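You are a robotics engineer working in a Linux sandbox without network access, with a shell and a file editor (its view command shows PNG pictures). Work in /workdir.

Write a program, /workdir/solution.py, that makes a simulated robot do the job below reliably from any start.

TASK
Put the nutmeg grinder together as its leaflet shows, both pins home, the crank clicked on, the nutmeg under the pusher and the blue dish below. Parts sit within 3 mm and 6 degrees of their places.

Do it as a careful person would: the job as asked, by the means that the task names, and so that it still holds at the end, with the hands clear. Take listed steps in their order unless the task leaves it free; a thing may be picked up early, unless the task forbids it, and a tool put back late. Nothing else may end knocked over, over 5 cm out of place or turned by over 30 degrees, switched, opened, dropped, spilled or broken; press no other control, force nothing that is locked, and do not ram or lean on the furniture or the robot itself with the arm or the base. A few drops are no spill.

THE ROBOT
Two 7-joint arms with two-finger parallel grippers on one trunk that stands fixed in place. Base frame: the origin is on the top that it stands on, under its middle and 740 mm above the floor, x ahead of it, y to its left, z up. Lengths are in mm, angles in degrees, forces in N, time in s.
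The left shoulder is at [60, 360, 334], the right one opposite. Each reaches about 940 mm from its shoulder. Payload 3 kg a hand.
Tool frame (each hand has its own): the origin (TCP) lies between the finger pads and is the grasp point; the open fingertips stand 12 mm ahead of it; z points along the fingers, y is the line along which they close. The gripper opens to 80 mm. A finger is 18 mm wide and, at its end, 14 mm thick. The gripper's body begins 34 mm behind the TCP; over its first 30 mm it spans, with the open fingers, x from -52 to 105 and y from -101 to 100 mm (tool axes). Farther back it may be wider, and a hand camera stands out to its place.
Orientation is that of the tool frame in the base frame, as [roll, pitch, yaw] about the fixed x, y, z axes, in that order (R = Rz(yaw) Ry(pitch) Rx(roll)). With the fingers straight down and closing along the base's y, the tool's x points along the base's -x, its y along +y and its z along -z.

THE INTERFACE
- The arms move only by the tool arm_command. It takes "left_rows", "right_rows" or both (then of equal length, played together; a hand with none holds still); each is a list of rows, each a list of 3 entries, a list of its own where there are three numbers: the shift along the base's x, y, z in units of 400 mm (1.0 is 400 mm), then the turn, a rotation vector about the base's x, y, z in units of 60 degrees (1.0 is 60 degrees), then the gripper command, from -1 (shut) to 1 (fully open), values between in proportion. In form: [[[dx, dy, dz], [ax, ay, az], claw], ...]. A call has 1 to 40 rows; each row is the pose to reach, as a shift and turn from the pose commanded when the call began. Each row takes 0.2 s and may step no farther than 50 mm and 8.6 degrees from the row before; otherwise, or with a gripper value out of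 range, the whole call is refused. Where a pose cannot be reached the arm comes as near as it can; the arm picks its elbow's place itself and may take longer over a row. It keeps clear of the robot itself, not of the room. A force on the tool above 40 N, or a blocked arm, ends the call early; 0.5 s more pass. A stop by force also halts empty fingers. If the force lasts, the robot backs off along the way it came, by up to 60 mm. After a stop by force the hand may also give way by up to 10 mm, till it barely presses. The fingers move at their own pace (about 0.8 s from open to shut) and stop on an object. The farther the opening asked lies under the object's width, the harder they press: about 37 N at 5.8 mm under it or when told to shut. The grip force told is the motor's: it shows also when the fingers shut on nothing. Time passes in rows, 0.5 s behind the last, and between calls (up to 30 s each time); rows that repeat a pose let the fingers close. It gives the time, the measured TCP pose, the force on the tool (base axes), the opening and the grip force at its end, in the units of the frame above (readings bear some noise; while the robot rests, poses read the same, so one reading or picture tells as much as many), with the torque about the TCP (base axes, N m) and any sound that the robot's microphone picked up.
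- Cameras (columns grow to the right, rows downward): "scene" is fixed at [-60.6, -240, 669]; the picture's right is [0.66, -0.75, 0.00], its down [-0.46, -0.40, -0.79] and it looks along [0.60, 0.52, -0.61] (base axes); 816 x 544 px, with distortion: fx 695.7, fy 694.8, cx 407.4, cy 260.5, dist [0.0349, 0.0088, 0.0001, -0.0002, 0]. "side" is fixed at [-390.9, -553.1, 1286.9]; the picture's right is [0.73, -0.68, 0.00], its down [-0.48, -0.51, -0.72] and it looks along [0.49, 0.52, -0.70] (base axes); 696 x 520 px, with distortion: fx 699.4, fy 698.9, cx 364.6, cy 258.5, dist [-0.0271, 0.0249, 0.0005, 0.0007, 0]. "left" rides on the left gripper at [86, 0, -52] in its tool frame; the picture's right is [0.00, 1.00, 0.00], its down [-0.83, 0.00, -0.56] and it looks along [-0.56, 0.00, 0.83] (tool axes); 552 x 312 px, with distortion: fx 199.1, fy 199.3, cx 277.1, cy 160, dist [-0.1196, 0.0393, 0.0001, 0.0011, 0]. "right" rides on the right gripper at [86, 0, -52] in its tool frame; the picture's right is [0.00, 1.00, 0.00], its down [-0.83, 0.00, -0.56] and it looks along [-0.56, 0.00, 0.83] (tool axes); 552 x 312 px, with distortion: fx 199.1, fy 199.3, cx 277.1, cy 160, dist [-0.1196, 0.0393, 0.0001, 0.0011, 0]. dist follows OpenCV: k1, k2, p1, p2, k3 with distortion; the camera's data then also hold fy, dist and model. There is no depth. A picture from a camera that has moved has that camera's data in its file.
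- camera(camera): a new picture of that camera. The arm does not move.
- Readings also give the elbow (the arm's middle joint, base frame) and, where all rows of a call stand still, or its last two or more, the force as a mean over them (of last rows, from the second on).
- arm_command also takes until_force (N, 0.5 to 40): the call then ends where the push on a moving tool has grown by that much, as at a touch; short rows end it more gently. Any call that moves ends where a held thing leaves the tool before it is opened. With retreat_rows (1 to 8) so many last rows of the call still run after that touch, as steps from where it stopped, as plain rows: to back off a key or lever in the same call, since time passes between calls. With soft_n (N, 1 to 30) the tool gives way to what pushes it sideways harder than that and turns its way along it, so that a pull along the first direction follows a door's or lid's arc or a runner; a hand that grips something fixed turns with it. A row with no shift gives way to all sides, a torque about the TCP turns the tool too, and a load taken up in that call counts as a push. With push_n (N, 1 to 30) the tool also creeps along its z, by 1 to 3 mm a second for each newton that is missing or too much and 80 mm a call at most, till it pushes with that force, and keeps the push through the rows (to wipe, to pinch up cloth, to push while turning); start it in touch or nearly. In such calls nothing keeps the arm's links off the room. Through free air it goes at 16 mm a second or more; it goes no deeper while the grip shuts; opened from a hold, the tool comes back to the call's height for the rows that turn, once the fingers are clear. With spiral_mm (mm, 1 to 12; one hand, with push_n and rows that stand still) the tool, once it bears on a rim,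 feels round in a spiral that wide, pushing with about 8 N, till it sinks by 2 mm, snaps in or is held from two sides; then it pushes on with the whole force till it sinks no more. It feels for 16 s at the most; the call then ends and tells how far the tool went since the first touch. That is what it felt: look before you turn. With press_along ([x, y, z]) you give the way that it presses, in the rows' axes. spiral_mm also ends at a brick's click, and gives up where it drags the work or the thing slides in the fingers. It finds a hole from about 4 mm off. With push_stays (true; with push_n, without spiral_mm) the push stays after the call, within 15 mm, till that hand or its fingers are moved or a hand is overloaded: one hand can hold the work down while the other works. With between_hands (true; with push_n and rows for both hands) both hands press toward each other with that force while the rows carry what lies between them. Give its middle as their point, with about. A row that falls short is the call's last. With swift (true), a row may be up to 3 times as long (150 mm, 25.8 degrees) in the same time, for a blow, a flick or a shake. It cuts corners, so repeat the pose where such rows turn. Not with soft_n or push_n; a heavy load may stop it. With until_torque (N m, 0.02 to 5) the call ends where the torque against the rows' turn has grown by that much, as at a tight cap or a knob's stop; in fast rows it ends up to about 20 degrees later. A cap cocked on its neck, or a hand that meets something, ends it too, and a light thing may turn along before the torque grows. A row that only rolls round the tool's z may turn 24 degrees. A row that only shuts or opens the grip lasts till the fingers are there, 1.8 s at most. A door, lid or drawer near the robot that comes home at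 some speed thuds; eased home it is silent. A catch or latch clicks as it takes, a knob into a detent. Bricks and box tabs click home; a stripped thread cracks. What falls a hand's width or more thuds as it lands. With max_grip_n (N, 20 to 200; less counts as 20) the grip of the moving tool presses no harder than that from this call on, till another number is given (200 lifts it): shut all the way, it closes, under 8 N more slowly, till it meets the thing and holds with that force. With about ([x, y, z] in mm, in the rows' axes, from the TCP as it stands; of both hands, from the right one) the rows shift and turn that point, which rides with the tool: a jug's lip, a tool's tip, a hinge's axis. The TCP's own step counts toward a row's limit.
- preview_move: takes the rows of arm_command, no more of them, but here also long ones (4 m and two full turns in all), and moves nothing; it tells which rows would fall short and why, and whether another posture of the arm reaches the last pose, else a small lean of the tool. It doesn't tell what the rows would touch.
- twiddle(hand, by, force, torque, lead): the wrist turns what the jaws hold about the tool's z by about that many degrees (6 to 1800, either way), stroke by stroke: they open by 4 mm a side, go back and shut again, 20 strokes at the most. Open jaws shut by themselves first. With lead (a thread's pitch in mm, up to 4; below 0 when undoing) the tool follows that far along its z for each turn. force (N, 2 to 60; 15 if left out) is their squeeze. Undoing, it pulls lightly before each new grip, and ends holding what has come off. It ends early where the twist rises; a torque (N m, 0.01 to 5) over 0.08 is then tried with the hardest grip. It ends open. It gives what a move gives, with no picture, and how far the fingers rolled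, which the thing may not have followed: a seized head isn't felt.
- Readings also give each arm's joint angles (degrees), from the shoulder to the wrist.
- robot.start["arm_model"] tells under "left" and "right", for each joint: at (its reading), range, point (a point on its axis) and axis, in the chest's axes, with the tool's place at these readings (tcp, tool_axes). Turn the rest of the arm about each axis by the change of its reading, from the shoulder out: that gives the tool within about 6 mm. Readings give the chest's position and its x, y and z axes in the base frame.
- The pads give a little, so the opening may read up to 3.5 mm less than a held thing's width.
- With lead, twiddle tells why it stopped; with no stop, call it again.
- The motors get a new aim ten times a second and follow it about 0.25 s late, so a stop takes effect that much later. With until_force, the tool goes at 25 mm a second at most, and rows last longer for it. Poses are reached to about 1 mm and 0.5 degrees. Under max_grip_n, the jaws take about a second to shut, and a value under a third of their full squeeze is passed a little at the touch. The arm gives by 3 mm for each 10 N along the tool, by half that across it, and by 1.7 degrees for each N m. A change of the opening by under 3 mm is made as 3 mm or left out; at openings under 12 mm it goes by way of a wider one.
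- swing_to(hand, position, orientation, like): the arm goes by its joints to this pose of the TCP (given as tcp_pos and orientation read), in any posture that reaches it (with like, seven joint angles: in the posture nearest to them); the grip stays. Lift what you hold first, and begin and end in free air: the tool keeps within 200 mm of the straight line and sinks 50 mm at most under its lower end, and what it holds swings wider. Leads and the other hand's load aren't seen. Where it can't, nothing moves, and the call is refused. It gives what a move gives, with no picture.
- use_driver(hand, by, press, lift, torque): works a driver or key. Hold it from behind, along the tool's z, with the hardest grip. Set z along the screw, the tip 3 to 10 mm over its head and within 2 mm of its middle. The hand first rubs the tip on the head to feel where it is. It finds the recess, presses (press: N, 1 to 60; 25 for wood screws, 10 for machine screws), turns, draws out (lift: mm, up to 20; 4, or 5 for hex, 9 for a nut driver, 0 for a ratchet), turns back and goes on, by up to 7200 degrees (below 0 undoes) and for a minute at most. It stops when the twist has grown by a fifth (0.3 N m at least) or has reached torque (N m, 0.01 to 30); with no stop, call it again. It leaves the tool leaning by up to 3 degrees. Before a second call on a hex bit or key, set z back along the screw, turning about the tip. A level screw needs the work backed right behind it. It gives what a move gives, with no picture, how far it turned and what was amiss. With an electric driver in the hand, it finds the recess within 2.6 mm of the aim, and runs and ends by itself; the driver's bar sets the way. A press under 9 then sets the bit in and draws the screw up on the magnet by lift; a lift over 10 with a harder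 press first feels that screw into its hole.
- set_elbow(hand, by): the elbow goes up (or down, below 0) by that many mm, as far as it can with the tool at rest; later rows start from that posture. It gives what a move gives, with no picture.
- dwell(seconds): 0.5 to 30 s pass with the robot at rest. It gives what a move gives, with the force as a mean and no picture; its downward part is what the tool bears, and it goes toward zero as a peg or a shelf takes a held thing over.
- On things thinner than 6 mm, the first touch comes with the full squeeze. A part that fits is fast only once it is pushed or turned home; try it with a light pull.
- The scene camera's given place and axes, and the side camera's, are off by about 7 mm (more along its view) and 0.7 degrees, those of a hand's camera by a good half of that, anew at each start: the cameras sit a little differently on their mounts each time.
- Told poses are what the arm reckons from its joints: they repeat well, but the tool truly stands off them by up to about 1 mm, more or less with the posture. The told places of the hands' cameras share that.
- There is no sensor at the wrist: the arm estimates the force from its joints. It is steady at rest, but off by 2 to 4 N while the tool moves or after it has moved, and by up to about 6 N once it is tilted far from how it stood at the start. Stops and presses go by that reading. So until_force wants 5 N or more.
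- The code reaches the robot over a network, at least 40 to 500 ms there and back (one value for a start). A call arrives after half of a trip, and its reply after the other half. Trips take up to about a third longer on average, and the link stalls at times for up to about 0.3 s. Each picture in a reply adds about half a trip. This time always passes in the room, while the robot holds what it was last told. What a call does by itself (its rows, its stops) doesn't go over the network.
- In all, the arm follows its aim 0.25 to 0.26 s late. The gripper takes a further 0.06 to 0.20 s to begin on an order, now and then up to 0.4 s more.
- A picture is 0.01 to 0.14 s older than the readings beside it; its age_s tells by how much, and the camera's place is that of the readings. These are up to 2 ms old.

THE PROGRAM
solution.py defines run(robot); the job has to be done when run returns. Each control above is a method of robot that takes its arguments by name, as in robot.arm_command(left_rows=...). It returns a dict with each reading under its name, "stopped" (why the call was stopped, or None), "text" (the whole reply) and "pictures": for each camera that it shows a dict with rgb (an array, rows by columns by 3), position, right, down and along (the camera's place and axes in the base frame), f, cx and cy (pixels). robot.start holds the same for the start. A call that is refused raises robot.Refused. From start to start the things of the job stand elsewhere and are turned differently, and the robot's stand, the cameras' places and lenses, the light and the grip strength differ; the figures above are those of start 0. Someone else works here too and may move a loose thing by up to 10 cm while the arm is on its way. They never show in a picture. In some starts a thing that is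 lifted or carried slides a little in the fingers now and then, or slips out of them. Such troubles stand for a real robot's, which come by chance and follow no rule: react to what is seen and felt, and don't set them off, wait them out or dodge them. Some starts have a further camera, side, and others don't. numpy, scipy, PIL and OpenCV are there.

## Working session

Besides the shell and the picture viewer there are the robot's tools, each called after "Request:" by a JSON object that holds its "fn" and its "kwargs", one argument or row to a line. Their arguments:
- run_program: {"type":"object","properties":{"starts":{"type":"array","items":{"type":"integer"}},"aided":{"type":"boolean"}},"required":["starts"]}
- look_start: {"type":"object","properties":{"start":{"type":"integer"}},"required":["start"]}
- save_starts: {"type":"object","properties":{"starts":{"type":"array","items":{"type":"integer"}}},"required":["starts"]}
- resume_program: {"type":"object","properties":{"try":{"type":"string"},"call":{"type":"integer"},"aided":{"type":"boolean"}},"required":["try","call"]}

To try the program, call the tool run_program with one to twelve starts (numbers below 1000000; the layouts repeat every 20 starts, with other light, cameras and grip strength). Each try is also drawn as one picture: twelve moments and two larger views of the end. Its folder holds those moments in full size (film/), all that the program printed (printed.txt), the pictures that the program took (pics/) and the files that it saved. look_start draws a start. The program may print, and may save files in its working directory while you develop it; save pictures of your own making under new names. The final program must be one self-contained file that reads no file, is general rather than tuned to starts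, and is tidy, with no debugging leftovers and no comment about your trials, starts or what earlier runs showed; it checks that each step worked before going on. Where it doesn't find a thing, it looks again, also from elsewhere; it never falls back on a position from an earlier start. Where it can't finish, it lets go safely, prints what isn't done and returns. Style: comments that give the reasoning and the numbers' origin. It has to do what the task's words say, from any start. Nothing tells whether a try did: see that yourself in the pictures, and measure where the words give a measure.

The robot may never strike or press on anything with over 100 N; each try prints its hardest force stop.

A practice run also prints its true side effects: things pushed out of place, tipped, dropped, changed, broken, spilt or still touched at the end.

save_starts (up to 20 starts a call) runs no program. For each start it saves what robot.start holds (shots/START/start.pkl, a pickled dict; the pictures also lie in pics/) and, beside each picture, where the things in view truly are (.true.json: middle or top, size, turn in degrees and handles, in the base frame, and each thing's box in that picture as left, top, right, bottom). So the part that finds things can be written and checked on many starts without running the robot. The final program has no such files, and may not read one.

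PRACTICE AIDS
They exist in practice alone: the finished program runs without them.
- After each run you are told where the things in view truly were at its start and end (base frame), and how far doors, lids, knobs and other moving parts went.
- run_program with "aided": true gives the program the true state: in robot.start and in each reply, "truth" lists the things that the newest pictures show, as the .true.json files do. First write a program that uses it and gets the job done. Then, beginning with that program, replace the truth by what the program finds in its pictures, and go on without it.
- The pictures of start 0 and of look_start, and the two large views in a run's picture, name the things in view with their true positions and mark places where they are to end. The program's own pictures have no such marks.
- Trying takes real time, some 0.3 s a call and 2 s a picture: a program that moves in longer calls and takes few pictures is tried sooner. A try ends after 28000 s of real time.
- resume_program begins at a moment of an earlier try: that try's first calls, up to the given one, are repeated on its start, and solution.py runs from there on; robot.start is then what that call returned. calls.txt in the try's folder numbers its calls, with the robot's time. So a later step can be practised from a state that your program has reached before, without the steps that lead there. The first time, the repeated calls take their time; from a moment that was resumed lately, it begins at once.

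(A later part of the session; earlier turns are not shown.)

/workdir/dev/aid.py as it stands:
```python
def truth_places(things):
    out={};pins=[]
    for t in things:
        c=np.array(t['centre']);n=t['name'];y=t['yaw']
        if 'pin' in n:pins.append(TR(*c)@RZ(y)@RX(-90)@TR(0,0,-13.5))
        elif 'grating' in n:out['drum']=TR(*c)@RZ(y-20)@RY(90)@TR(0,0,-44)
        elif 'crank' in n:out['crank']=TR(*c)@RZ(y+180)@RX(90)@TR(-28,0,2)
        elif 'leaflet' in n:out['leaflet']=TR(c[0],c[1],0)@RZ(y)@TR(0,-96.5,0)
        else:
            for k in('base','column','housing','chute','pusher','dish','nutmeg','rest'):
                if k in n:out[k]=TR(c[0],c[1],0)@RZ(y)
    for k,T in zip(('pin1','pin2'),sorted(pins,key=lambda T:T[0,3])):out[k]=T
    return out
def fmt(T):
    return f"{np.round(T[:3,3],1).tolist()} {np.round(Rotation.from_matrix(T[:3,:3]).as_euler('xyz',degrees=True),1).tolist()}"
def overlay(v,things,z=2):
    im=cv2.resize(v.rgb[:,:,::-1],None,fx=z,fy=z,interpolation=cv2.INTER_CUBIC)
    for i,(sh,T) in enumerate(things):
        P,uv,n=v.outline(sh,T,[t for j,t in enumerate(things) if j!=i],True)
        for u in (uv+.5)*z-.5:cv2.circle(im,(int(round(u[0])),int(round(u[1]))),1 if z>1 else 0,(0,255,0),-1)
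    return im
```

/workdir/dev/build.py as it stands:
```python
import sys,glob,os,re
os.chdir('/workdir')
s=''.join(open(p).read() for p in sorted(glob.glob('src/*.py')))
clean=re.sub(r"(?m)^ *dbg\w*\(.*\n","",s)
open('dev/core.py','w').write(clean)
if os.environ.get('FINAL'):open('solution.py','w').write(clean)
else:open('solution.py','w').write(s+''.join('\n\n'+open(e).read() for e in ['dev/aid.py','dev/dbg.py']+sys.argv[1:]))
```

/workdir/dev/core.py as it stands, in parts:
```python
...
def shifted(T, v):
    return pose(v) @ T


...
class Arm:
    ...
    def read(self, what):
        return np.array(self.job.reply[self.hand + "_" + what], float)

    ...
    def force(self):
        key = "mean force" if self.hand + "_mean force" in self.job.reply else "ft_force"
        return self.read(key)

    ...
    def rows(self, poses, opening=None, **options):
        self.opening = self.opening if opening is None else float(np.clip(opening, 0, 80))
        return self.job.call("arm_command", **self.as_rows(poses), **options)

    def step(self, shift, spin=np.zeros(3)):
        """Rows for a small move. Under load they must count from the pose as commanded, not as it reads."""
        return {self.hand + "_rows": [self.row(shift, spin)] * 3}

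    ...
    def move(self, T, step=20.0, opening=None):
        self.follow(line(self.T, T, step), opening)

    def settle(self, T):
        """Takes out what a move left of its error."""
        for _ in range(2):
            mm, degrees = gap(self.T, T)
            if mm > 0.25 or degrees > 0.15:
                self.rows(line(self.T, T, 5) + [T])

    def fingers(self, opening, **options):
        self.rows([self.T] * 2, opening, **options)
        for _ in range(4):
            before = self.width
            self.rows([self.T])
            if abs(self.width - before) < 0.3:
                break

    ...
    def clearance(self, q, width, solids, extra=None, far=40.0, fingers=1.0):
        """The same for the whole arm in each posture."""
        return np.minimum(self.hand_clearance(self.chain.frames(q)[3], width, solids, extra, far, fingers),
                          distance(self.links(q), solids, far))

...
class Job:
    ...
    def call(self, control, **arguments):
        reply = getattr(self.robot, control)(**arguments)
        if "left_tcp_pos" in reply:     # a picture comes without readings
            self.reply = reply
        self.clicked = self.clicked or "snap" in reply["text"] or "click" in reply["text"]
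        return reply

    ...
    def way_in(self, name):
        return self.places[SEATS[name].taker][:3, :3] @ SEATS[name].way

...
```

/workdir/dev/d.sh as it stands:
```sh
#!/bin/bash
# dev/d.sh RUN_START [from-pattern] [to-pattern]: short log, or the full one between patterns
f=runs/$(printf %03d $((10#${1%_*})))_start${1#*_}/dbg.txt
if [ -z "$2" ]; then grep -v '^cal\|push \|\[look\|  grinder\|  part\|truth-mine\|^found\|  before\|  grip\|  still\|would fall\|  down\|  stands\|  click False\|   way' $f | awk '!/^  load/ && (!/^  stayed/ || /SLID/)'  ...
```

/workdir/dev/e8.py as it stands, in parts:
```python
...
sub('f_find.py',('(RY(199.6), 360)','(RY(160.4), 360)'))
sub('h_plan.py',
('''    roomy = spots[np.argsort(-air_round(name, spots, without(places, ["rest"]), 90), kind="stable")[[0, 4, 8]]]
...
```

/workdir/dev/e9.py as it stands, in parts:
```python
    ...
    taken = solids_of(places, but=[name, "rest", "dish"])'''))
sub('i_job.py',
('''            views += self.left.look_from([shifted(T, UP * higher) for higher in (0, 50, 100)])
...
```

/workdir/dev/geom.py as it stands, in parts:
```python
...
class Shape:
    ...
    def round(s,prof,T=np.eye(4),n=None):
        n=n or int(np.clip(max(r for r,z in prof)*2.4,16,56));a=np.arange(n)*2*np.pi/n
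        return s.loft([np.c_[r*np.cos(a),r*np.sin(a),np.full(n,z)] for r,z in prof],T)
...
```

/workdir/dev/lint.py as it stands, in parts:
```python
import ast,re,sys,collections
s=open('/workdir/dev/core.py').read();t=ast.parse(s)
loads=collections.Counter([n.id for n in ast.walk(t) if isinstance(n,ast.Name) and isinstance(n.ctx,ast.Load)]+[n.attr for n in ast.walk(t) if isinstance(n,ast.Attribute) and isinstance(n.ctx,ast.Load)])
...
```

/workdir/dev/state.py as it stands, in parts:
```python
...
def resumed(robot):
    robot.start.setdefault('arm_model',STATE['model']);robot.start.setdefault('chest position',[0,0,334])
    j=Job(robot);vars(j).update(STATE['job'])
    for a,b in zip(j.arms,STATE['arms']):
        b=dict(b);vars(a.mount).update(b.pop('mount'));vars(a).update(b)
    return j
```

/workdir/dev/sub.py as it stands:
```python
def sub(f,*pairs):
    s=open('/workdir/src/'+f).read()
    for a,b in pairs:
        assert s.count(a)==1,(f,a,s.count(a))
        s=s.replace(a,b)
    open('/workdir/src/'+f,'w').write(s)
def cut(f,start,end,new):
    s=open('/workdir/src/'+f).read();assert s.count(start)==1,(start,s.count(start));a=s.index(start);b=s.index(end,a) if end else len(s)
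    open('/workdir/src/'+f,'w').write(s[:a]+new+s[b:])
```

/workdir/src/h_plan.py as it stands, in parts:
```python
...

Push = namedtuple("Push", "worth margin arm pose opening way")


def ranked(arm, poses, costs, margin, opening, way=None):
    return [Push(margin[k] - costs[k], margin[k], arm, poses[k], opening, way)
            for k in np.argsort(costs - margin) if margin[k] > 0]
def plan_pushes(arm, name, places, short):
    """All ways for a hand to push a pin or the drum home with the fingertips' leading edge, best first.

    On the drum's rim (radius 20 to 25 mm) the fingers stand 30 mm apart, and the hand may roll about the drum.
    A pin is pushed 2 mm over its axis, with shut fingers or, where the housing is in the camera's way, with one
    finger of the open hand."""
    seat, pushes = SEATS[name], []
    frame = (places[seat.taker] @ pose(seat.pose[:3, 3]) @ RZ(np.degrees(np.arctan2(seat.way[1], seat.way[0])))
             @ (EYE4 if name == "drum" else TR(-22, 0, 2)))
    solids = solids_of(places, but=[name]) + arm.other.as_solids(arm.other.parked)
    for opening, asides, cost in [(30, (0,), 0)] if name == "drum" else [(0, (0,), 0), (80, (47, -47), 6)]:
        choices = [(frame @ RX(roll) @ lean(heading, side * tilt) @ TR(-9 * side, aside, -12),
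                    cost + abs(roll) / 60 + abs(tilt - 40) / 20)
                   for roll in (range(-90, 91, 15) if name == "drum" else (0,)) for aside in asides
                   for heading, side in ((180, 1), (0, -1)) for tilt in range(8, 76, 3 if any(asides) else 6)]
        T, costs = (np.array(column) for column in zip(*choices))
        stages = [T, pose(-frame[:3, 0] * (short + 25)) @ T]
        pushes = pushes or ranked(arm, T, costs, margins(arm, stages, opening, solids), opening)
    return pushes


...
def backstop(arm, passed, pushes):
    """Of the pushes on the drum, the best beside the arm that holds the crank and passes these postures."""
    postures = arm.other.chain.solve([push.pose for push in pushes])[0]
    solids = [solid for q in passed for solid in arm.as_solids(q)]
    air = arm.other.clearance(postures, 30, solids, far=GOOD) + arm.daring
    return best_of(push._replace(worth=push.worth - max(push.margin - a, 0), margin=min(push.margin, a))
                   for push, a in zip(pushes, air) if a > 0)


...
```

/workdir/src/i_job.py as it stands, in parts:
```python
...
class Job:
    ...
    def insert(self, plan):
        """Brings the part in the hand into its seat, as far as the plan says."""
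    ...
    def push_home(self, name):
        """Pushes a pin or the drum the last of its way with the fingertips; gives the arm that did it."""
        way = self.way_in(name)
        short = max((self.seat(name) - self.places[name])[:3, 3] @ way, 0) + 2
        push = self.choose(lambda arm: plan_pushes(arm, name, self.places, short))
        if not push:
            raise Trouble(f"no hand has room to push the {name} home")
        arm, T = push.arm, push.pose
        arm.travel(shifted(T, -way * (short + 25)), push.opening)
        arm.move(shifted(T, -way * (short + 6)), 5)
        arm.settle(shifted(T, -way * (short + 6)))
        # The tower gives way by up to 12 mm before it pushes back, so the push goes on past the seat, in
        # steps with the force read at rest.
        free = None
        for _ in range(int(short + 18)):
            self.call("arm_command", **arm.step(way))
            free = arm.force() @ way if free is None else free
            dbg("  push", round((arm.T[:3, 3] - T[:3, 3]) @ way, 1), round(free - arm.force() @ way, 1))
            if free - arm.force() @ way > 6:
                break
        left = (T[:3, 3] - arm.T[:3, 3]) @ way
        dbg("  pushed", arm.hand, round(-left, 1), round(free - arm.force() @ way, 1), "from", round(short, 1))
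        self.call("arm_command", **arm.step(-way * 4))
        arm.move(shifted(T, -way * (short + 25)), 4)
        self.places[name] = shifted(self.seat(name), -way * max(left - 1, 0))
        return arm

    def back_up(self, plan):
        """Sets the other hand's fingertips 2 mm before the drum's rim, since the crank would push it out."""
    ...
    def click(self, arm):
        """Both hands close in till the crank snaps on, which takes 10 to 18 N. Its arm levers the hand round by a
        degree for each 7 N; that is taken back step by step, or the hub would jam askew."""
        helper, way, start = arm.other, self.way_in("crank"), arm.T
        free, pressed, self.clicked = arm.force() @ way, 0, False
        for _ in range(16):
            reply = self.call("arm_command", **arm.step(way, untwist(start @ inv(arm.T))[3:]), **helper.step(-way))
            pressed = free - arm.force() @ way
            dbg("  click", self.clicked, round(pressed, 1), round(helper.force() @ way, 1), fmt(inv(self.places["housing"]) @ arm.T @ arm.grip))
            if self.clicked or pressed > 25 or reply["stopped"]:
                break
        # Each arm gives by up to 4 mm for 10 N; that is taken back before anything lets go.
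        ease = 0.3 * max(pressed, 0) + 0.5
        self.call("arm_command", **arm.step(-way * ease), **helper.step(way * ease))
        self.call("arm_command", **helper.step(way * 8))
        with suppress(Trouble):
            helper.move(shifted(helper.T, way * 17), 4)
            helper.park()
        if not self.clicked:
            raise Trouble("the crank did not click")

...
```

View /workdir/pics/a.png

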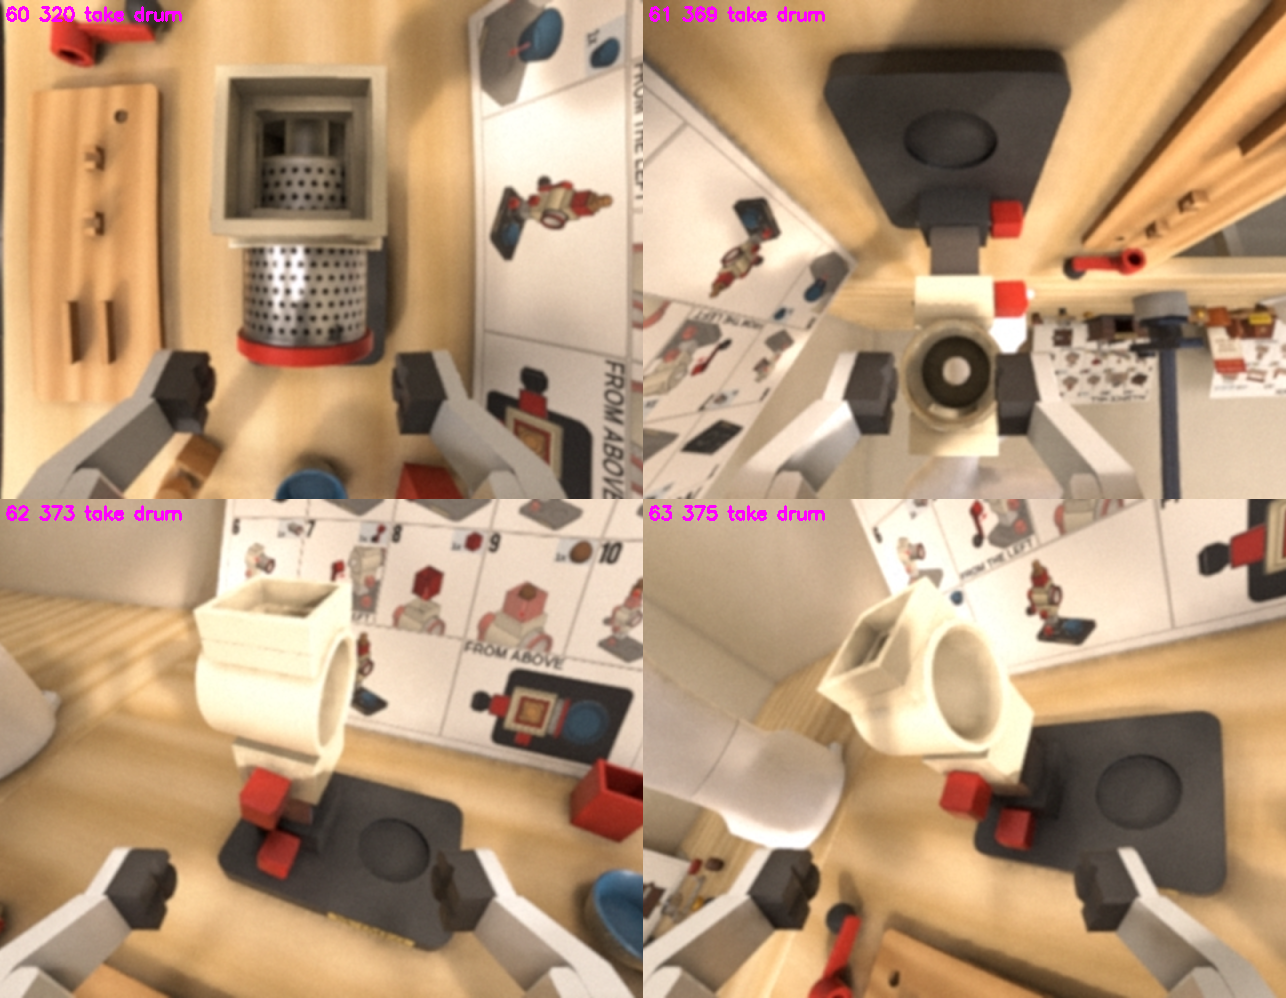

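```bash
cd /workdir && python3 dev/res.py 063_59 366 && cat > dev/e.py <<'E'
def tell(j,tag):
    r=j.robot.camera(camera="left")
    cv2.imwrite(f"x_{tag}.png",r["pictures"]["left"]["rgb"][:,:,::-1])
    a=j.left
    print(tag,fmt(a.T),a.width,a.read("gripper_force"),a.force().round(1),[(t["name"][:7],t["centre"],t.get("tilt")) for t in r["truth"] if "grating" in t["name"] or "housing" in t["name"]])
def run(robot):
    j=resumed(robot)
    a=j.left;way=j.way_in("drum")
    tell(j,"0")
    j.call("arm_command", **a.step(-way * 4));tell(j,"1")
    for k in range(6):
        j.call("arm_command", **a.step(-way * 6));tell(j,str(k+2))
E
python3 dev/build.py dev/state.py dev/e.py; sed -n 270,312p runs/063_start59/dbg.txt | tr '\n' '|' | sed 's/  push//g'
```

```text
  seen drum 0.65 [19.7  0.3  0.9] 547.6|   # 321 left hand would fall short: row 7 (row 7: joint 2, 7 at its end (1 is at the shoulder); short by 2.0 mm and 3.0 degrees; another posture of the arm reaches the last pose)| -26.5 0.0| -25.3 0.5| -24.6 0.7| -23.7 1.1| -22.4 2.0| -21.3 1.7| -20.5 1.9| -19.4 1.5| -18.5 1.8| -17.4 2.1| -16.3 2.0| -15.6 1.5| -14.7 1.5| -13.7 1.6| -12.6 1.3| -11.7 1.8| -10.8 2.1| -9.6 2.7| -8.4 2.3| -7.6 2.1| -6.7 1.6| -5.4 1.8| -4.5 1.4| -3.8 1.5| -2.7 1.3| -1.5 0.6| -0.4 0.3| 0.3 0.5| 1.3 0.4| 2.7 0.5| 3.6 0.6| 4.3 0.7| 5.4 1.1| 6.4 1.4| 7.3 1.6| 8.1 1.8| 8.6 3.5| 9.5 4.5| 9.9 6.0|ed left 9.9 6.0 from 21.7|  [look 61 call 369 t 621]|
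```

Request:
{"fn": "resume_program", "kwargs": {
  "try": "063_start59",
  "call": 366,
  "aided": true
}}

```text
start 59: the program ran to its end; ended at 629 s after 15 calls; force stops 0; side effects: none; picture: runs/064_start59/film.png
truly, at the start (base frame, mm): iron grinder base middle [466.0, 373.0, 20.0], turned 171.0 degrees; square column middle [197.0, 212.0, 40.0], turned -105.0 degrees; lock pin middle [367.0, 199.0, 19.0], turned 2.0 degrees; grinder housing middle [193.0, 450.0, 47.0], turned -167.0 degrees; lock pin middle [417.0, 200.0, 19.0], turned 2.0 degrees; grating drum middle [491.0, 217.0, 39.0], turned -158.0 degrees; feed chute middle [626.0, 477.0, 21.0], turned 170.0 degrees; round nutmeg middle [674.0, 282.0, 11.0], turned -93.0 degrees; wooden pusher middle [601.0, 298.0, 30.0], turned 59.0 degrees; blue catch dish middle [624.0, 389.0, 12.0], turned 85.0 degrees; red grinder crank middle [261.0, 226.0, 14.0], turned -92.0 degrees; grinder leaflet middle [455.0, 611.0, 133.0], turned 0.0 degrees; drum rest middle [431.0, 215.0, 11.0], turned 2.0 degrees
truly, at the end (base frame, mm): iron grinder base middle [445.0, 390.0, 20.0], turned 0.0 degrees; square column middle [412.0, 390.0, 56.0], turned 180.0 degrees; lock pin middle [411.0, 381.0, 83.0], turned 0.0 degrees; grinder housing middle [409.0, 390.0, 119.0], turned 0.0 degrees; lock pin middle [412.0, 381.0, 29.0], turned 0.0 degrees; grating drum middle [415.0, 390.0, 124.0], turned 42.0 degrees; feed chute middle [626.0, 477.0, 21.0], turned 170.0 degrees; round nutmeg middle [674.0, 282.0, 11.0], turned -93.0 degrees; wooden pusher middle [601.0, 298.0, 30.0], turned 59.0 degrees; blue catch dish middle [624.0, 389.0, 12.0], turned 85.0 degrees; red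 grinder crank middle [261.0, 226.0, 14.0], turned -92.0 degrees; grinder leaflet middle [455.0, 611.0, 133.0], turned 0.0 degrees; drum rest middle [431.0, 215.0, 11.0], turned 2.0 degrees
0 [458.3, 389.9, 132.3] [179.9, 37.5, -0.1] 29.9 0.5 [5.2 2.6 3. ] [('grinder', [402.0, 390.0, 119.0], 5), ('grating', [401.0, 390.0, 125.0], 95)]
1 [460.3, 389.8, 130.5] [179.8, 37.6, -0.2] 29.7 0.0 [0.3 1.1 2.1] [('grinder', [404.0, 390.0, 119.0], 3), ('grating', [403.0, 390.0, 124.0], 93)]
2 [466.4, 390.2, 130.5] [179.8, 37.6, -0.2] 29.7 0.1 [1.  1.6 1.2] [('grinder', [409.0, 390.0, 119.0], 0), ('grating', [409.0, 390.0, 125.0], 92)]
3 [472.6, 390.0, 130.2] [179.8, 37.6, -0.2] 29.7 0.1 [1.  0.8 1.7] [('grinder', [409.0, 390.0, 119.0], 0), ('grating', [415.0, 390.0, 124.0], 89)]
4 [478.4, 389.7, 130.5] [179.8, 37.6, -0.2] 29.7 0.0 [1.2 1.7 0.9] [('grinder', [409.0, 390.0, 119.0], 0), ('grating', [415.0, 390.0, 124.0], 89)]
5 [484.6, 389.7, 130.6] [179.8, 37.6, -0.2] 29.7 0.0 [0.8 2.  1.8] [('grinder', [409.0, 390.0, 119.0], 0), ('grating', [415.0, 390.0, 124.0], 89)]
6 [490.5, 390.3, 130.7] [179.8, 37.6, -0.2] 29.7 0.0 [1.1 1.1 2. ] [('grinder', [409.0, 390.0, 119.0], 0), ('grating', [415.0, 390.0, 124.0], 89)]
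7 [495.9, 390.1, 130.6] [179.8, 37.6, -0.2] 29.7 0.1 [0.8 1.6 2.6] [('grinder', [409.0, 390.0, 119.0], 0), ('grating', [415.0, 390.0, 124.0], 89)]
```

```bash
cd /workdir && cat > dev/e.py <<'E'
def rel(j):
    r=j.robot.camera(camera="scene")
    t={k:[x for x in r["truth"] if k in x["name"]] for k in ("grating","housing")}
    if not t["grating"]:return None
    return t["grating"][0]["centre"][0]-t["housing"][0]["centre"][0]
def run(robot):
    j=resumed(robot)
    a=j.left;way=j.way_in("drum");T0=shifted(a.T,-way*9.9);T0[2,3]=130.3
    j.call("arm_command", **a.step(-way * 4))
    a.rows([a.T]*2,20)
    a.move(shifted(T0,-way*12),4)
    print("first",rel(j))
    for opening in (30,40,35):
      for dy,dz in ((0,0),(0,2.5),(0,-2.5),(1.5,0),(1.5,2),(0,5),(0,-5)):
        T=shifted(T0,[0,dy,dz])
        a.rows([a.T]*2,opening)
        a.move(shifted(T,-way*14),4);a.settle(shifted(T,-way*14))
        a.move(shifted(T,way*0),3)
        free=None
        for _ in range(14):
            j.call("arm_command", **a.step(way))
            free = a.force() @ way if free is None else free
            if free - a.force() @ way > 6:break
        d=(a.T-T)[:3,3]@way;w=a.width
        j.call("arm_command", **a.step(-way * 4))
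        a.move(shifted(T,-way*12),4)
        x=rel(j)
        print(opening,dy,dz,"depth",round(d,1),"width",w,"drum out",x,flush=True)
        if x is None or x>25:return
E
python3 dev/build.py dev/state.py dev/e.py
```

```text
(no output)
```

Request:
{"fn": "resume_program", "kwargs": {
  "try": "063_start59",
  "call": 366,
  "aided": true
}}

```text
start 59: the program ran to its end; ended at 1228 s after 456 calls; force stops 0; side effects: none; picture: runs/065_start59/film.png
truly, at the start (base frame, mm): iron grinder base middle [466.0, 373.0, 20.0], turned 171.0 degrees; square column middle [197.0, 212.0, 40.0], turned -105.0 degrees; lock pin middle [367.0, 199.0, 19.0], turned 2.0 degrees; grinder housing middle [193.0, 450.0, 47.0], turned -167.0 degrees; lock pin middle [417.0, 200.0, 19.0], turned 2.0 degrees; grating drum middle [491.0, 217.0, 39.0], turned -158.0 degrees; feed chute middle [626.0, 477.0, 21.0], turned 170.0 degrees; round nutmeg middle [674.0, 282.0, 11.0], turned -93.0 degrees; wooden pusher middle [601.0, 298.0, 30.0], turned 59.0 degrees; blue catch dish middle [624.0, 389.0, 12.0], turned 85.0 degrees; red grinder crank middle [261.0, 226.0, 14.0], turned -92.0 degrees; grinder leaflet middle [455.0, 611.0, 133.0], turned 0.0 degrees; drum rest middle [431.0, 215.0, 11.0], turned 2.0 degrees
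truly, at the end (base frame, mm): iron grinder base middle [445.0, 390.0, 20.0], turned 0.0 degrees; square column middle [411.0, 391.0, 56.0], turned -180.0 degrees; lock pin middle [411.0, 381.0, 83.0], turned -1.0 degrees; grinder housing middle [409.0, 390.0, 119.0], turned 0.0 degrees; lock pin middle [411.0, 382.0, 29.0], turned 0.0 degrees; grating drum middle [408.0, 390.0, 124.0], turned -89.0 degrees; feed chute middle [626.0, 477.0, 21.0], turned 170.0 degrees; round nutmeg middle [674.0, 282.0, 11.0], turned -93.0 degrees; wooden pusher middle [601.0, 298.0, 30.0], turned 59.0 degrees; blue catch dish middle [624.0, 389.0, 12.0], turned 85.0 degrees; red grinder crank middle [261.0, 226.0, 14.0], turned -92.0 degrees; drum rest middle [431.0, 215.0, 11.0], turned 2.0 degrees; grinder leaflet middle [455.0, 611.0, 133.0], turned 0.0 degrees
first 5.0
30 0 0 depth 10.8 width 29.7 drum out -1.0
30 0 2.5 depth 10.7 width 29.7 drum out -1.0
30 0 -2.5 depth 10.8 width 29.7 drum out -1.0
30 1.5 0 depth 11.0 width 29.9 drum out -1.0
30 1.5 2 depth 11.1 width 29.7 drum out -1.0
30 0 5 depth 12.0 width 29.9 drum out -1.0
30 0 -5 depth 10.0 width 29.7 drum out -1.0
40 0 0 depth 11.7 width 39.8 drum out -1.0
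40 0 2.5 depth 11.9 width 39.8 drum out -1.0
40 0 -2.5 depth 11.1 width 39.8 drum out -1.0
40 1.5 0 depth 11.8 width 39.8 drum out -1.0
40 1.5 2 depth 12.3 width 39.8 drum out -1.0
40 0 5 depth 12.4 width 39.8 drum out -1.0
40 0 -5 depth 10.7 width 39.8 drum out -1.0
35 0 0 depth 11.5 width 34.7 drum out -1.0
35 0 2.5 depth 11.8 width 34.7 drum out -1.0
35 0 -2.5 depth 11.2 width 34.7 drum out -1.0
35 1.5 0 depth 10.4 width 34.6 drum out -1.0
35 1.5 2 depth 11.8 width 34.7 drum out -1.0
35 0 5 depth 12.4 width 34.7 drum out -1.0
35 0 -5 depth 11.5 width 34.7 drum out -1.0
```

```bash
cd /workdir && cat > dev/e.py <<'E'
def tell(j,tag):
    r=j.robot.camera(camera="scene")
    a=j.left
    print(tag,j.reply["time"],fmt(a.T),a.width,a.read("gripper_force"),a.force().round(1),[(t["name"][:7],t["centre"],t.get("tilt"),t.get("yaw")) for t in r["truth"] if "grating" in t["name"] or "housing" in t["name"]])
def run(robot):
    j=resumed(robot)
    a=j.left;way=j.way_in("drum")
    j.call("dwell",seconds=10);tell(j,"dwell")
    j.call("arm_command", **a.step(-way * 4));tell(j,"1")
    j.call("dwell",seconds=5);tell(j,"dwell")
    for k in range(10):
        j.call("arm_command", **a.step(-way * 2));tell(j,str(k+2))
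    a.move(shifted(a.T,-way*30),4);tell(j,"end")
E
python3 dev/build.py dev/state.py dev/e.py
```

```text
(no output)
```

Request:
{"fn": "resume_program", "kwargs": {
  "try": "063_start59",
  "call": 366,
  "aided": true
}}

```text
start 59: the program ran to its end; ended at 656 s after 28 calls; force stops 0; side effects: none; picture: runs/066_start59/film.png
truly, at the start (base frame, mm): iron grinder base middle [466.0, 373.0, 20.0], turned 171.0 degrees; square column middle [197.0, 212.0, 40.0], turned -105.0 degrees; lock pin middle [367.0, 199.0, 19.0], turned 2.0 degrees; grinder housing middle [193.0, 450.0, 47.0], turned -167.0 degrees; lock pin middle [417.0, 200.0, 19.0], turned 2.0 degrees; grating drum middle [491.0, 217.0, 39.0], turned -158.0 degrees; feed chute middle [626.0, 477.0, 21.0], turned 170.0 degrees; round nutmeg middle [674.0, 282.0, 11.0], turned -93.0 degrees; wooden pusher middle [601.0, 298.0, 30.0], turned 59.0 degrees; blue catch dish middle [624.0, 389.0, 12.0], turned 85.0 degrees; red grinder crank middle [261.0, 226.0, 14.0], turned -92.0 degrees; grinder leaflet middle [455.0, 611.0, 133.0], turned 0.0 degrees; drum rest middle [431.0, 215.0, 11.0], turned 2.0 degrees
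truly, at the end (base frame, mm): iron grinder base middle [445.0, 390.0, 20.0], turned 0.0 degrees; square column middle [412.0, 390.0, 56.0], turned 180.0 degrees; lock pin middle [411.0, 381.0, 83.0], turned 0.0 degrees; grinder housing middle [409.0, 390.0, 119.0], turned 0.0 degrees; lock pin middle [412.0, 381.0, 29.0], turned 0.0 degrees; grating drum middle [411.0, 390.0, 124.0], turned 13.0 degrees; feed chute middle [626.0, 477.0, 21.0], turned 170.0 degrees; round nutmeg middle [674.0, 282.0, 11.0], turned -93.0 degrees; wooden pusher middle [601.0, 298.0, 30.0], turned 59.0 degrees; blue catch dish middle [624.0, 389.0, 12.0], turned 85.0 degrees; red grinder crank middle [261.0, 226.0, 14.0], turned -92.0 degrees; grinder leaflet middle [455.0, 611.0, 133.0], turned 0.0 degrees; drum rest middle [431.0, 215.0, 11.0], turned 2.0 degrees
dwell 627.1 [458.2, 389.7, 132.4] [179.8, 37.5, -0.1] 29.9 0.5 [4.9 2.2 3.2] [('grinder', [402.0, 390.0, 119.0], 5, 0.0), ('grating', [401.0, 390.0, 125.0], 95, -169.0)]
1 628.9 [460.1, 390.1, 130.6] [179.8, 37.6, -0.2] 29.7 0.1 [0.6 2.  0.9] [('grinder', [404.0, 390.0, 119.0], 3, 0.0), ('grating', [402.0, 390.0, 124.0], 93, -163.0)]
dwell 635.1 [460.2, 390.1, 130.6] [179.8, 37.6, -0.2] 29.7 0.2 [0.4 2.3 0.8] [('grinder', [404.0, 390.0, 119.0], 3, 0.0), ('grating', [403.0, 390.0, 124.0], 93, -166.0)]
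2 636.8 [462.0, 389.6, 130.5] [179.8, 37.6, -0.2] 29.7 0.0 [0.1 1.4 1.1] [('grinder', [406.0, 390.0, 119.0], 2, 0.0), ('grating', [405.0, 390.0, 125.0], 92, -165.0)]
3 638.6 [464.5, 390.0, 130.3] [179.8, 37.6, -0.2] 29.7 0.1 [0.6 2.1 1.5] [('grinder', [408.0, 390.0, 119.0], 2, 0.0), ('grating', [407.0, 390.0, 125.0], 92, -164.0)]
4 640.4 [466.4, 389.4, 130.5] [179.8, 37.6, -0.2] 29.7 0.1 [0.7 2.1 0.9] [('grinder', [409.0, 390.0, 119.0], 0, 0.0), ('grating', [409.0, 390.0, 125.0], 92, -160.0)]
5 642.2 [468.4, 390.4, 130.2] [179.8, 37.6, -0.1] 29.7 0.1 [0.2 1.5 0.8] [('grinder', [409.0, 390.0, 119.0], 0, 0.0), ('grating', [411.0, 390.0, 124.0], 89, 13.0)]
6 644.0 [470.2, 389.8, 130.4] [179.8, 37.6, -0.2] 29.7 0.1 [0.8 0.7 1.8] [('grinder', [409.0, 390.0, 119.0], 0, 0.0), ('grating', [411.0, 390.0, 124.0], 89, 13.0)]
7 645.8 [472.4, 390.5, 130.2] [179.8, 37.6, -0.2] 29.7 0.0 [0.2 0.2 2.2] [('grinder', [409.0, 390.0, 119.0], 0, 0.0), ('grating', [411.0, 390.0, 124.0], 89, 13.0)]
8 647.5 [474.4, 389.9, 130.2] [179.8, 37.6, -0.2] 29.7 0.2 [0.6 0.7 2.6] [('grinder', [409.0, 390.0, 119.0], 0, 0.0), ('grating', [411.0, 390.0, 124.0], 89, 13.0)]
9 649.3 [476.3, 389.7, 130.6] [179.8, 37.6, -0.2] 29.7 0.1 [0.5 2.  2.6] [('grinder', [409.0, 390.0, 119.0], 0, 0.0), ('grating', [411.0, 390.0, 124.0], 89, 13.0)]
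10 651.1 [478.5, 390.3, 130.2] [179.8, 37.6, -0.2] 29.7 0.1 [0.1 3.8 2.6] [('grinder', [409.0, 390.0, 119.0], 0, 0.0), ('grating', [411.0, 390.0, 124.0], 89, 13.0)]
11 652.9 [480.0, 389.8, 130.5] [179.8, 37.6, -0.2] 29.7 0.1 [0.7 3.4 2.2] [('grinder', [409.0, 390.0, 119.0], 0, 0.0), ('grating', [411.0, 390.0, 124.0], 89, 13.0)]
end 655.8 [510.9, 390.2, 130.5] [179.8, 37.6, -0.2] 29.7 0.1 [-0.7  1.2  2.4] [('grinder', [409.0, 390.0, 119.0], 0, 0.0), ('grating', [411.0, 390.0, 124.0], 89, 13.0)]
```

```bash
cd /workdir && cat > dev/e.py <<'E'
def tell(j,tag):
    r=j.robot.camera(camera="scene")
    a=j.left
    print(tag,j.reply["time"],fmt(a.T),a.width,a.read("gripper_force"),a.force().round(1),[(t["name"][:7],t["centre"],t.get("tilt"),t.get("yaw")) for t in r["truth"] if "grating" in t["name"] or "housing" in t["name"]])
def run(robot):
    j=resumed(robot)
    a=j.left;way=j.way_in("drum")
    j.call("arm_command", **a.step(-way * 4));tell(j,"1")
    j.call("arm_command", **a.step(-way * 5));tell(j,"2")
    r=j.robot.camera(camera="left");cv2.imwrite("x_0.png",r["pictures"]["left"]["rgb"][:,:,::-1])
    for w in (35,40,46,60):
        a.fingers(w);tell(j,w)
    a.move(shifted(a.T,-way*45),4);tell(j,"end")
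E
python3 dev/build.py dev/state.py dev/e.py
```

```text
(no output)
```

Request:
{"fn": "resume_program", "kwargs": {
  "try": "063_start59",
  "call": 366,
  "aided": true
}}

```text
start 59: the program ran to its end; ended at 635 s after 19 calls; force stops 0; side effects: none; picture: runs/067_start59/film.png
truly, at the start (base frame, mm): iron grinder base middle [466.0, 373.0, 20.0], turned 171.0 degrees; square column middle [197.0, 212.0, 40.0], turned -105.0 degrees; lock pin middle [367.0, 199.0, 19.0], turned 2.0 degrees; grinder housing middle [193.0, 450.0, 47.0], turned -167.0 degrees; lock pin middle [417.0, 200.0, 19.0], turned 2.0 degrees; grating drum middle [491.0, 217.0, 39.0], turned -158.0 degrees; feed chute middle [626.0, 477.0, 21.0], turned 170.0 degrees; round nutmeg middle [674.0, 282.0, 11.0], turned -93.0 degrees; wooden pusher middle [601.0, 298.0, 30.0], turned 59.0 degrees; blue catch dish middle [624.0, 389.0, 12.0], turned 85.0 degrees; red grinder crank middle [261.0, 226.0, 14.0], turned -92.0 degrees; grinder leaflet middle [455.0, 611.0, 133.0], turned 0.0 degrees; drum rest middle [431.0, 215.0, 11.0], turned 2.0 degrees
truly, at the end (base frame, mm): iron grinder base middle [445.0, 390.0, 20.0], turned 0.0 degrees; square column middle [411.0, 390.0, 56.0], turned 180.0 degrees; lock pin middle [411.0, 381.0, 83.0], turned 0.0 degrees; grinder housing middle [409.0, 390.0, 119.0], turned 0.0 degrees; lock pin middle [412.0, 381.0, 29.0], turned 0.0 degrees; grating drum middle [408.0, 390.0, 124.0], turned 51.0 degrees; feed chute middle [626.0, 477.0, 21.0], turned 170.0 degrees; round nutmeg middle [674.0, 282.0, 11.0], turned -93.0 degrees; wooden pusher middle [601.0, 298.0, 30.0], turned 59.0 degrees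; blue catch dish middle [624.0, 389.0, 12.0], turned 85.0 degrees; red grinder crank middle [261.0, 226.0, 14.0], turned -92.0 degrees; grinder leaflet middle [455.0, 611.0, 133.0], turned 0.0 degrees; drum rest middle [431.0, 215.0, 11.0], turned 2.0 degrees
1 617.7 [460.2, 389.9, 130.5] [179.8, 37.6, -0.2] 29.7 0.0 [1.2 1.1 2.6] [('grinder', [404.0, 390.0, 119.0], 3, 0.0), ('grating', [403.0, 390.0, 124.0], 93, -160.0)]
2 619.5 [464.6, 390.1, 130.5] [179.8, 37.6, -0.2] 29.7 0.2 [0.1 0.4 2. ] [('grinder', [408.0, 390.0, 119.0], 2, 0.0), ('grating', [407.0, 390.0, 125.0], 92, -160.0)]
35 622.6 [465.5, 390.1, 130.6] [179.8, 37.6, -0.1] 34.7 0.2 [0.8 0.7 2.4] [('grinder', [409.0, 390.0, 119.0], 0, 0.0), ('grating', [408.0, 390.0, 124.0], 90, 65.0)]
40 625.5 [465.5, 390.1, 130.6] [179.8, 37.6, -0.1] 39.8 0.1 [0.8 0.8 2.4] [('grinder', [409.0, 390.0, 119.0], 0, 0.0), ('grating', [408.0, 390.0, 124.0], 90, 63.0)]
46 628.3 [465.6, 390.1, 130.6] [179.8, 37.6, -0.2] 45.7 0.0 [0.8 0.8 2.4] [('grinder', [409.0, 390.0, 119.0], 0, 0.0), ('grating', [408.0, 390.0, 124.0], 90, 60.0)]
60 631.2 [465.6, 390.1, 130.6] [179.8, 37.6, -0.1] 59.8 0.1 [0.5 0.8 2.5] [('grinder', [409.0, 390.0, 119.0], 0, 0.0), ('grating', [408.0, 390.0, 124.0], 89, 51.0)]
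end 634.8 [510.6, 390.0, 130.7] [179.8, 37.6, -0.2] 59.8 0.1 [-0.7  0.2  1.7] [('grinder', [409.0, 390.0, 119.0], 0, 0.0), ('grating', [408.0, 390.0, 124.0], 89, 51.0)]
```

```bash
cd /workdir/dev && cat > /tmp/ed2.py <<'E'
import sys;sys.path.insert(0,'/workdir/dev')
from sub import *
sub('h_plan.py',
("""    On the drum's rim (radius 20 to 25 mm) the fingers stand 30 mm apart, and the hand may roll about the drum.
""","""    On the drum's rim (radius 20 to 25 mm) the fingers stand apart, and the hand may roll about the drum.
"""),
("""[(30, (0,), 0)] if name == "drum\"""","""[(ON_RIM, (0,), 0)] if name == "drum\""""),
("""    air = arm.other.clearance(postures, 30, solids""","""    air = arm.other.clearance(postures, ON_RIM, solids"""),
("""Push = namedtuple("Push", "worth margin arm pose opening way")
""","""Push = namedtuple("Push", "worth margin arm pose opening way")
# The fingers' opening to push on the drum's rim. They may catch in its bore and would then drag the drum out
# again, so they open farther before they leave.
ON_RIM, OFF_RIM = 36.0, 46.0
"""))
sub('i_job.py',
("""        self.call("arm_command", **arm.step(-way * 4))
        arm.move(shifted(T, -way * (short + 25)), 4)
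""","""        self.call("arm_command", **arm.step(-way * 4))
        if name == "drum":
            arm.move(shifted(T, -way * max(left + 2, -2)), 3)
            arm.fingers(OFF_RIM)
        arm.move(shifted(T, -way * (short + 25)), 4)
"""),
("""        self.call("arm_command", **helper.step(way * 8))
""","""        helper.fingers(OFF_RIM)
        self.call("arm_command", **helper.step(way * 8))
"""))
E
python3 /tmp/ed2.py; cd ..; dev/d.sh 063_61 "done chute" "done nutmeg" | head -60; grep -h "NONE\|EXC\|!" /tmp/t70a.txt /tmp/t70b.txt | cut -c1-420;  cat /tmp/t70a.txt /tmp/t70b.txt | wc -l
```

```text
done chute [1.2 0.5 0.7] 947.0
take nutmeg left 4.1 48 [338.4, 229.3, 16.9] [180.0, -10.0, -150.0] -> [398.7, 439.9, 211.6] [-179.9, -10.0, -60.5]
  [look 81 call 510 t 952]
  before [-2.2 -1.5 -0.  -0.  -0.  -0. ] 0.27 26
TROUBLE nutmeg not where it was: nutmeg 510
  [look 82 call 513 t 958]
  [look 83 call 515 t 963]
  [look 84 call 518 t 968]
  [look 85 call 521 t 972]
  [look 86 call 523 t 977]
  [look 87 call 526 t 984]
  still dish 0.51 580
  still pusher 0.54 669
  still base 0.5 4438
  still nutmeg 0.69 121
take nutmeg left 4.2 48 [337.9, 229.5, 16.9] [-180.0, -10.0, -150.0] -> [398.9, 439.8, 211.6] [-179.9, -10.0, -60.1]
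  [look 88 call 530 t 989]
  before [-1.4 -1.5 -0.  -0.  -0.  -0. ] 0.29 26
TROUBLE nutmeg not where it was: nutmeg 530
  [look 89 call 533 t 994]
  [look 90 call 536 t 1000]
  [look 91 call 539 t 1006]
  [look 92 call 541 t 1008]
  [look 93 call 544 t 1014]
  [look 94 call 547 t 1021]
  still dish 0.51 622
  still pusher 0.53 708
  still base 0.49 3660
  still nutmeg 0.77 74
take nutmeg left 4.2 48 [338.0, 229.5, 16.9] [-180.0, -10.0, -150.0] -> [399.1, 440.0, 211.6] [-179.9, -10.0, -60.2]
  [look 95 call 551 t 1026]
  before [-0.2  0.1  0.   0.  -0.  -0. ] 0.34 26
  grip 20.0 [-0.2  1.4  1. ] [  6.7  16.2  19.  164.2  26.7   6.7  28.7]
  [look 96 call 559 t 1038]
  load nutmeg [-0.  0. -0. -0. -0.  0.] 0.33 20 20.0
  [look 97 call 561 t 1040]
  stayed 0.92 13 
  load nutmeg [-0.1  0.  -0.1 -0.  -0.   0. ] 0.5 20 20.0
  [look 98 call 564 t 1047]
  stayed 0.95 19 
  load nutmeg [-0.  -0.1 -0.   0.  -0.  -0. ] 0.5 21 20.0
  grinder [-0.4 -0.5  0.   0.   0.   0. ] 0.53 907
  part chute [-0.   0.1  0.   0.  -0.1 -0.1] 0.62 152 1.0
  [look 99 call 567 t 1052]
  stayed 0.9 21 
  load nutmeg [ 0.1 -0.1  0.1  0.   0.  -0. ] 0.46 20 20.0
  grinder [ 0.   0.2 -0.   0.   0.   0.1] 0.51 829
  part chute [ 0.   0.1  0.  -0.1 -0.   0.1] 0.55 78 1.0
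  [look 100 call 570 t 1055]
  stayed 1.0 18 
  load nutmeg [ 0.  -0.1  0.1  0.   0.  -0. ] 0.5 21 20.0
  grinder [ 0.  -0.2 -0.   0.   0.   0. ] 0.51 831
  part chute [ 0.   0.1  0.  -0.1 -0.1  0.1] 0.57 79 1.0
  [look 101 call 573 t 1059]
  stayed 1.0 19 
  load nutmeg [-0. -0. -0.  0. -0. -0.] 0.5 20 20.0
  grinder [-0.2  0.1 -0.   0.   0.  -0. ] 0.51 810
  part chute [ 0.  -0.   0.  -0.1 -0.   0.1] 0.57 65 1.0
  peck 0 False -0.4 [ 0.1 -0.5] [-0.2  0.3  3. ]
  [look 102 call 582 t 1072]
29 70s base [346. 363.] 147 -> [386. 363.] 0 5/t20 [housing: None NONE None 0s] [housing: housing 1/t40 [524. 369.] 2s] colu 8/t45 pin1 6/t50 hous 8/t25 pin2 6/t55/s8 drum 8/t35 cran R5/t60 chut 8/t15 nutm 1/t5 push 5/t10 dish 1/t30
35 75s base [451. 315.] -4 -> [391. 375.] 0 6/t20 [nutmeg: None NONE None 0s] [nutmeg: None NONE None 0s] [nutmeg: None NONE None 1s] colu 8/t35 pin1 6/t50 hous R8/t10 pin2 6/t55/s8 drum 8/t35 cran R6/t60 chut 8/t15 nutm NONE!! push 5/t10 dish 1/t30
64 162s base [452. 363.] -78 [pin1: pusher 7/t20 [562. 328.] 3s] [dish: None NONE None 0s] [dish: None NONE None 0s] [dish: None NONE None 0s] colu 2/t30 pin1 R6/t50 hous 8/t45 pin2 R0/t25/s16 drum 4/t35 cran 2/t23 chut 8/t35 nutm 8/t0 push 5/t5 dish NONE!!
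69 52s base [327. 416.] 7 -> [427. 416.] -2 R5/t20 [column: None NONE None 0s] [column: housing 1/t35 [552. 453.] 2s] [crank: crank 1/t30 [323. 230.] 4s] colu 8/t55 pin1 5/t45 hous 8/t10 pin2 6/t55/s8 drum 8/t35 cran R6/t40 chut 8/t5 nutm 7/t5 push 7/t5 dish 1/t30
71 46s base [358. 405.] -9 -> [378. 405.] 15 3/t20 [housing: None NONE None 0s] [housing: None NONE None 0s] colu 8/t55 pin1 5/t45 hous 1/t10!! pin2 6/t55/s8 drum 8/t35 cran R6/t60 chut 8/t20 nutm 3/t10 push 5/t10 dish 1/t30
80
```

```bash
cd /workdir; export OMP_NUM_THREADS=1 OPENBLAS_NUM_THREADS=1; python3 dev/build.py; python3 dev/lint.py; grep -n "ON_RIM\|OFF_RIM" src/*.py; grep -n "ABSENT" src/*.py; wc -l src/*.py
```

```text
unused def run
undefined set()
2483 lines; >120: 0 >130: 0
src/h_plan.py:217:ON_RIM, OFF_RIM = 36.0, 46.0
src/h_plan.py:235:    for opening, asides, cost in [(ON_RIM, (0,), 0)] if name == "drum" else [(0, (0,), 0), (80, (47, -47), 6)]:
src/h_plan.py:265:    air = arm.other.clearance(postures, ON_RIM, solids, far=GOOD) + arm.daring
src/i_job.py:450:            arm.fingers(OFF_RIM)
src/i_job.py:482:        helper.fingers(OFF_RIM)
src/f_find.py:126:SURE, LIKELY, ABSENT = 0.46, 0.38, 0.3
src/i_job.py:116:            if len(uv) > enough and view.match(uv, across, 3, 1.5)[1].mean() < ABSENT:
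src/i_job.py:206:            if body.score < ABSENT:
src/i_job.py:239:        if score > ABSENT:
src/i_job.py:284:        if body.score < ABSENT or gap(body.T, plan.lying)[0] > 6:
src/i_job.py:330:        if body.score < ABSENT:
src/i_job.py:622:    def inspect(self, name, arm, home=True, least=ABSENT):
src/i_job.py:710:            if score < ABSENT or not self.is_home(name) or self.misfit(name)[2] > 4.5:
   107 src/a_geom.py
   158 src/b_parts.py
    85 src/c_kin.py
    84 src/d_space.py
   217 src/e_vision.py
   279 src/f_find.py
   308 src/g_arm.py
   535 src/h_plan.py
   749 src/i_job.py
  2522 total
```

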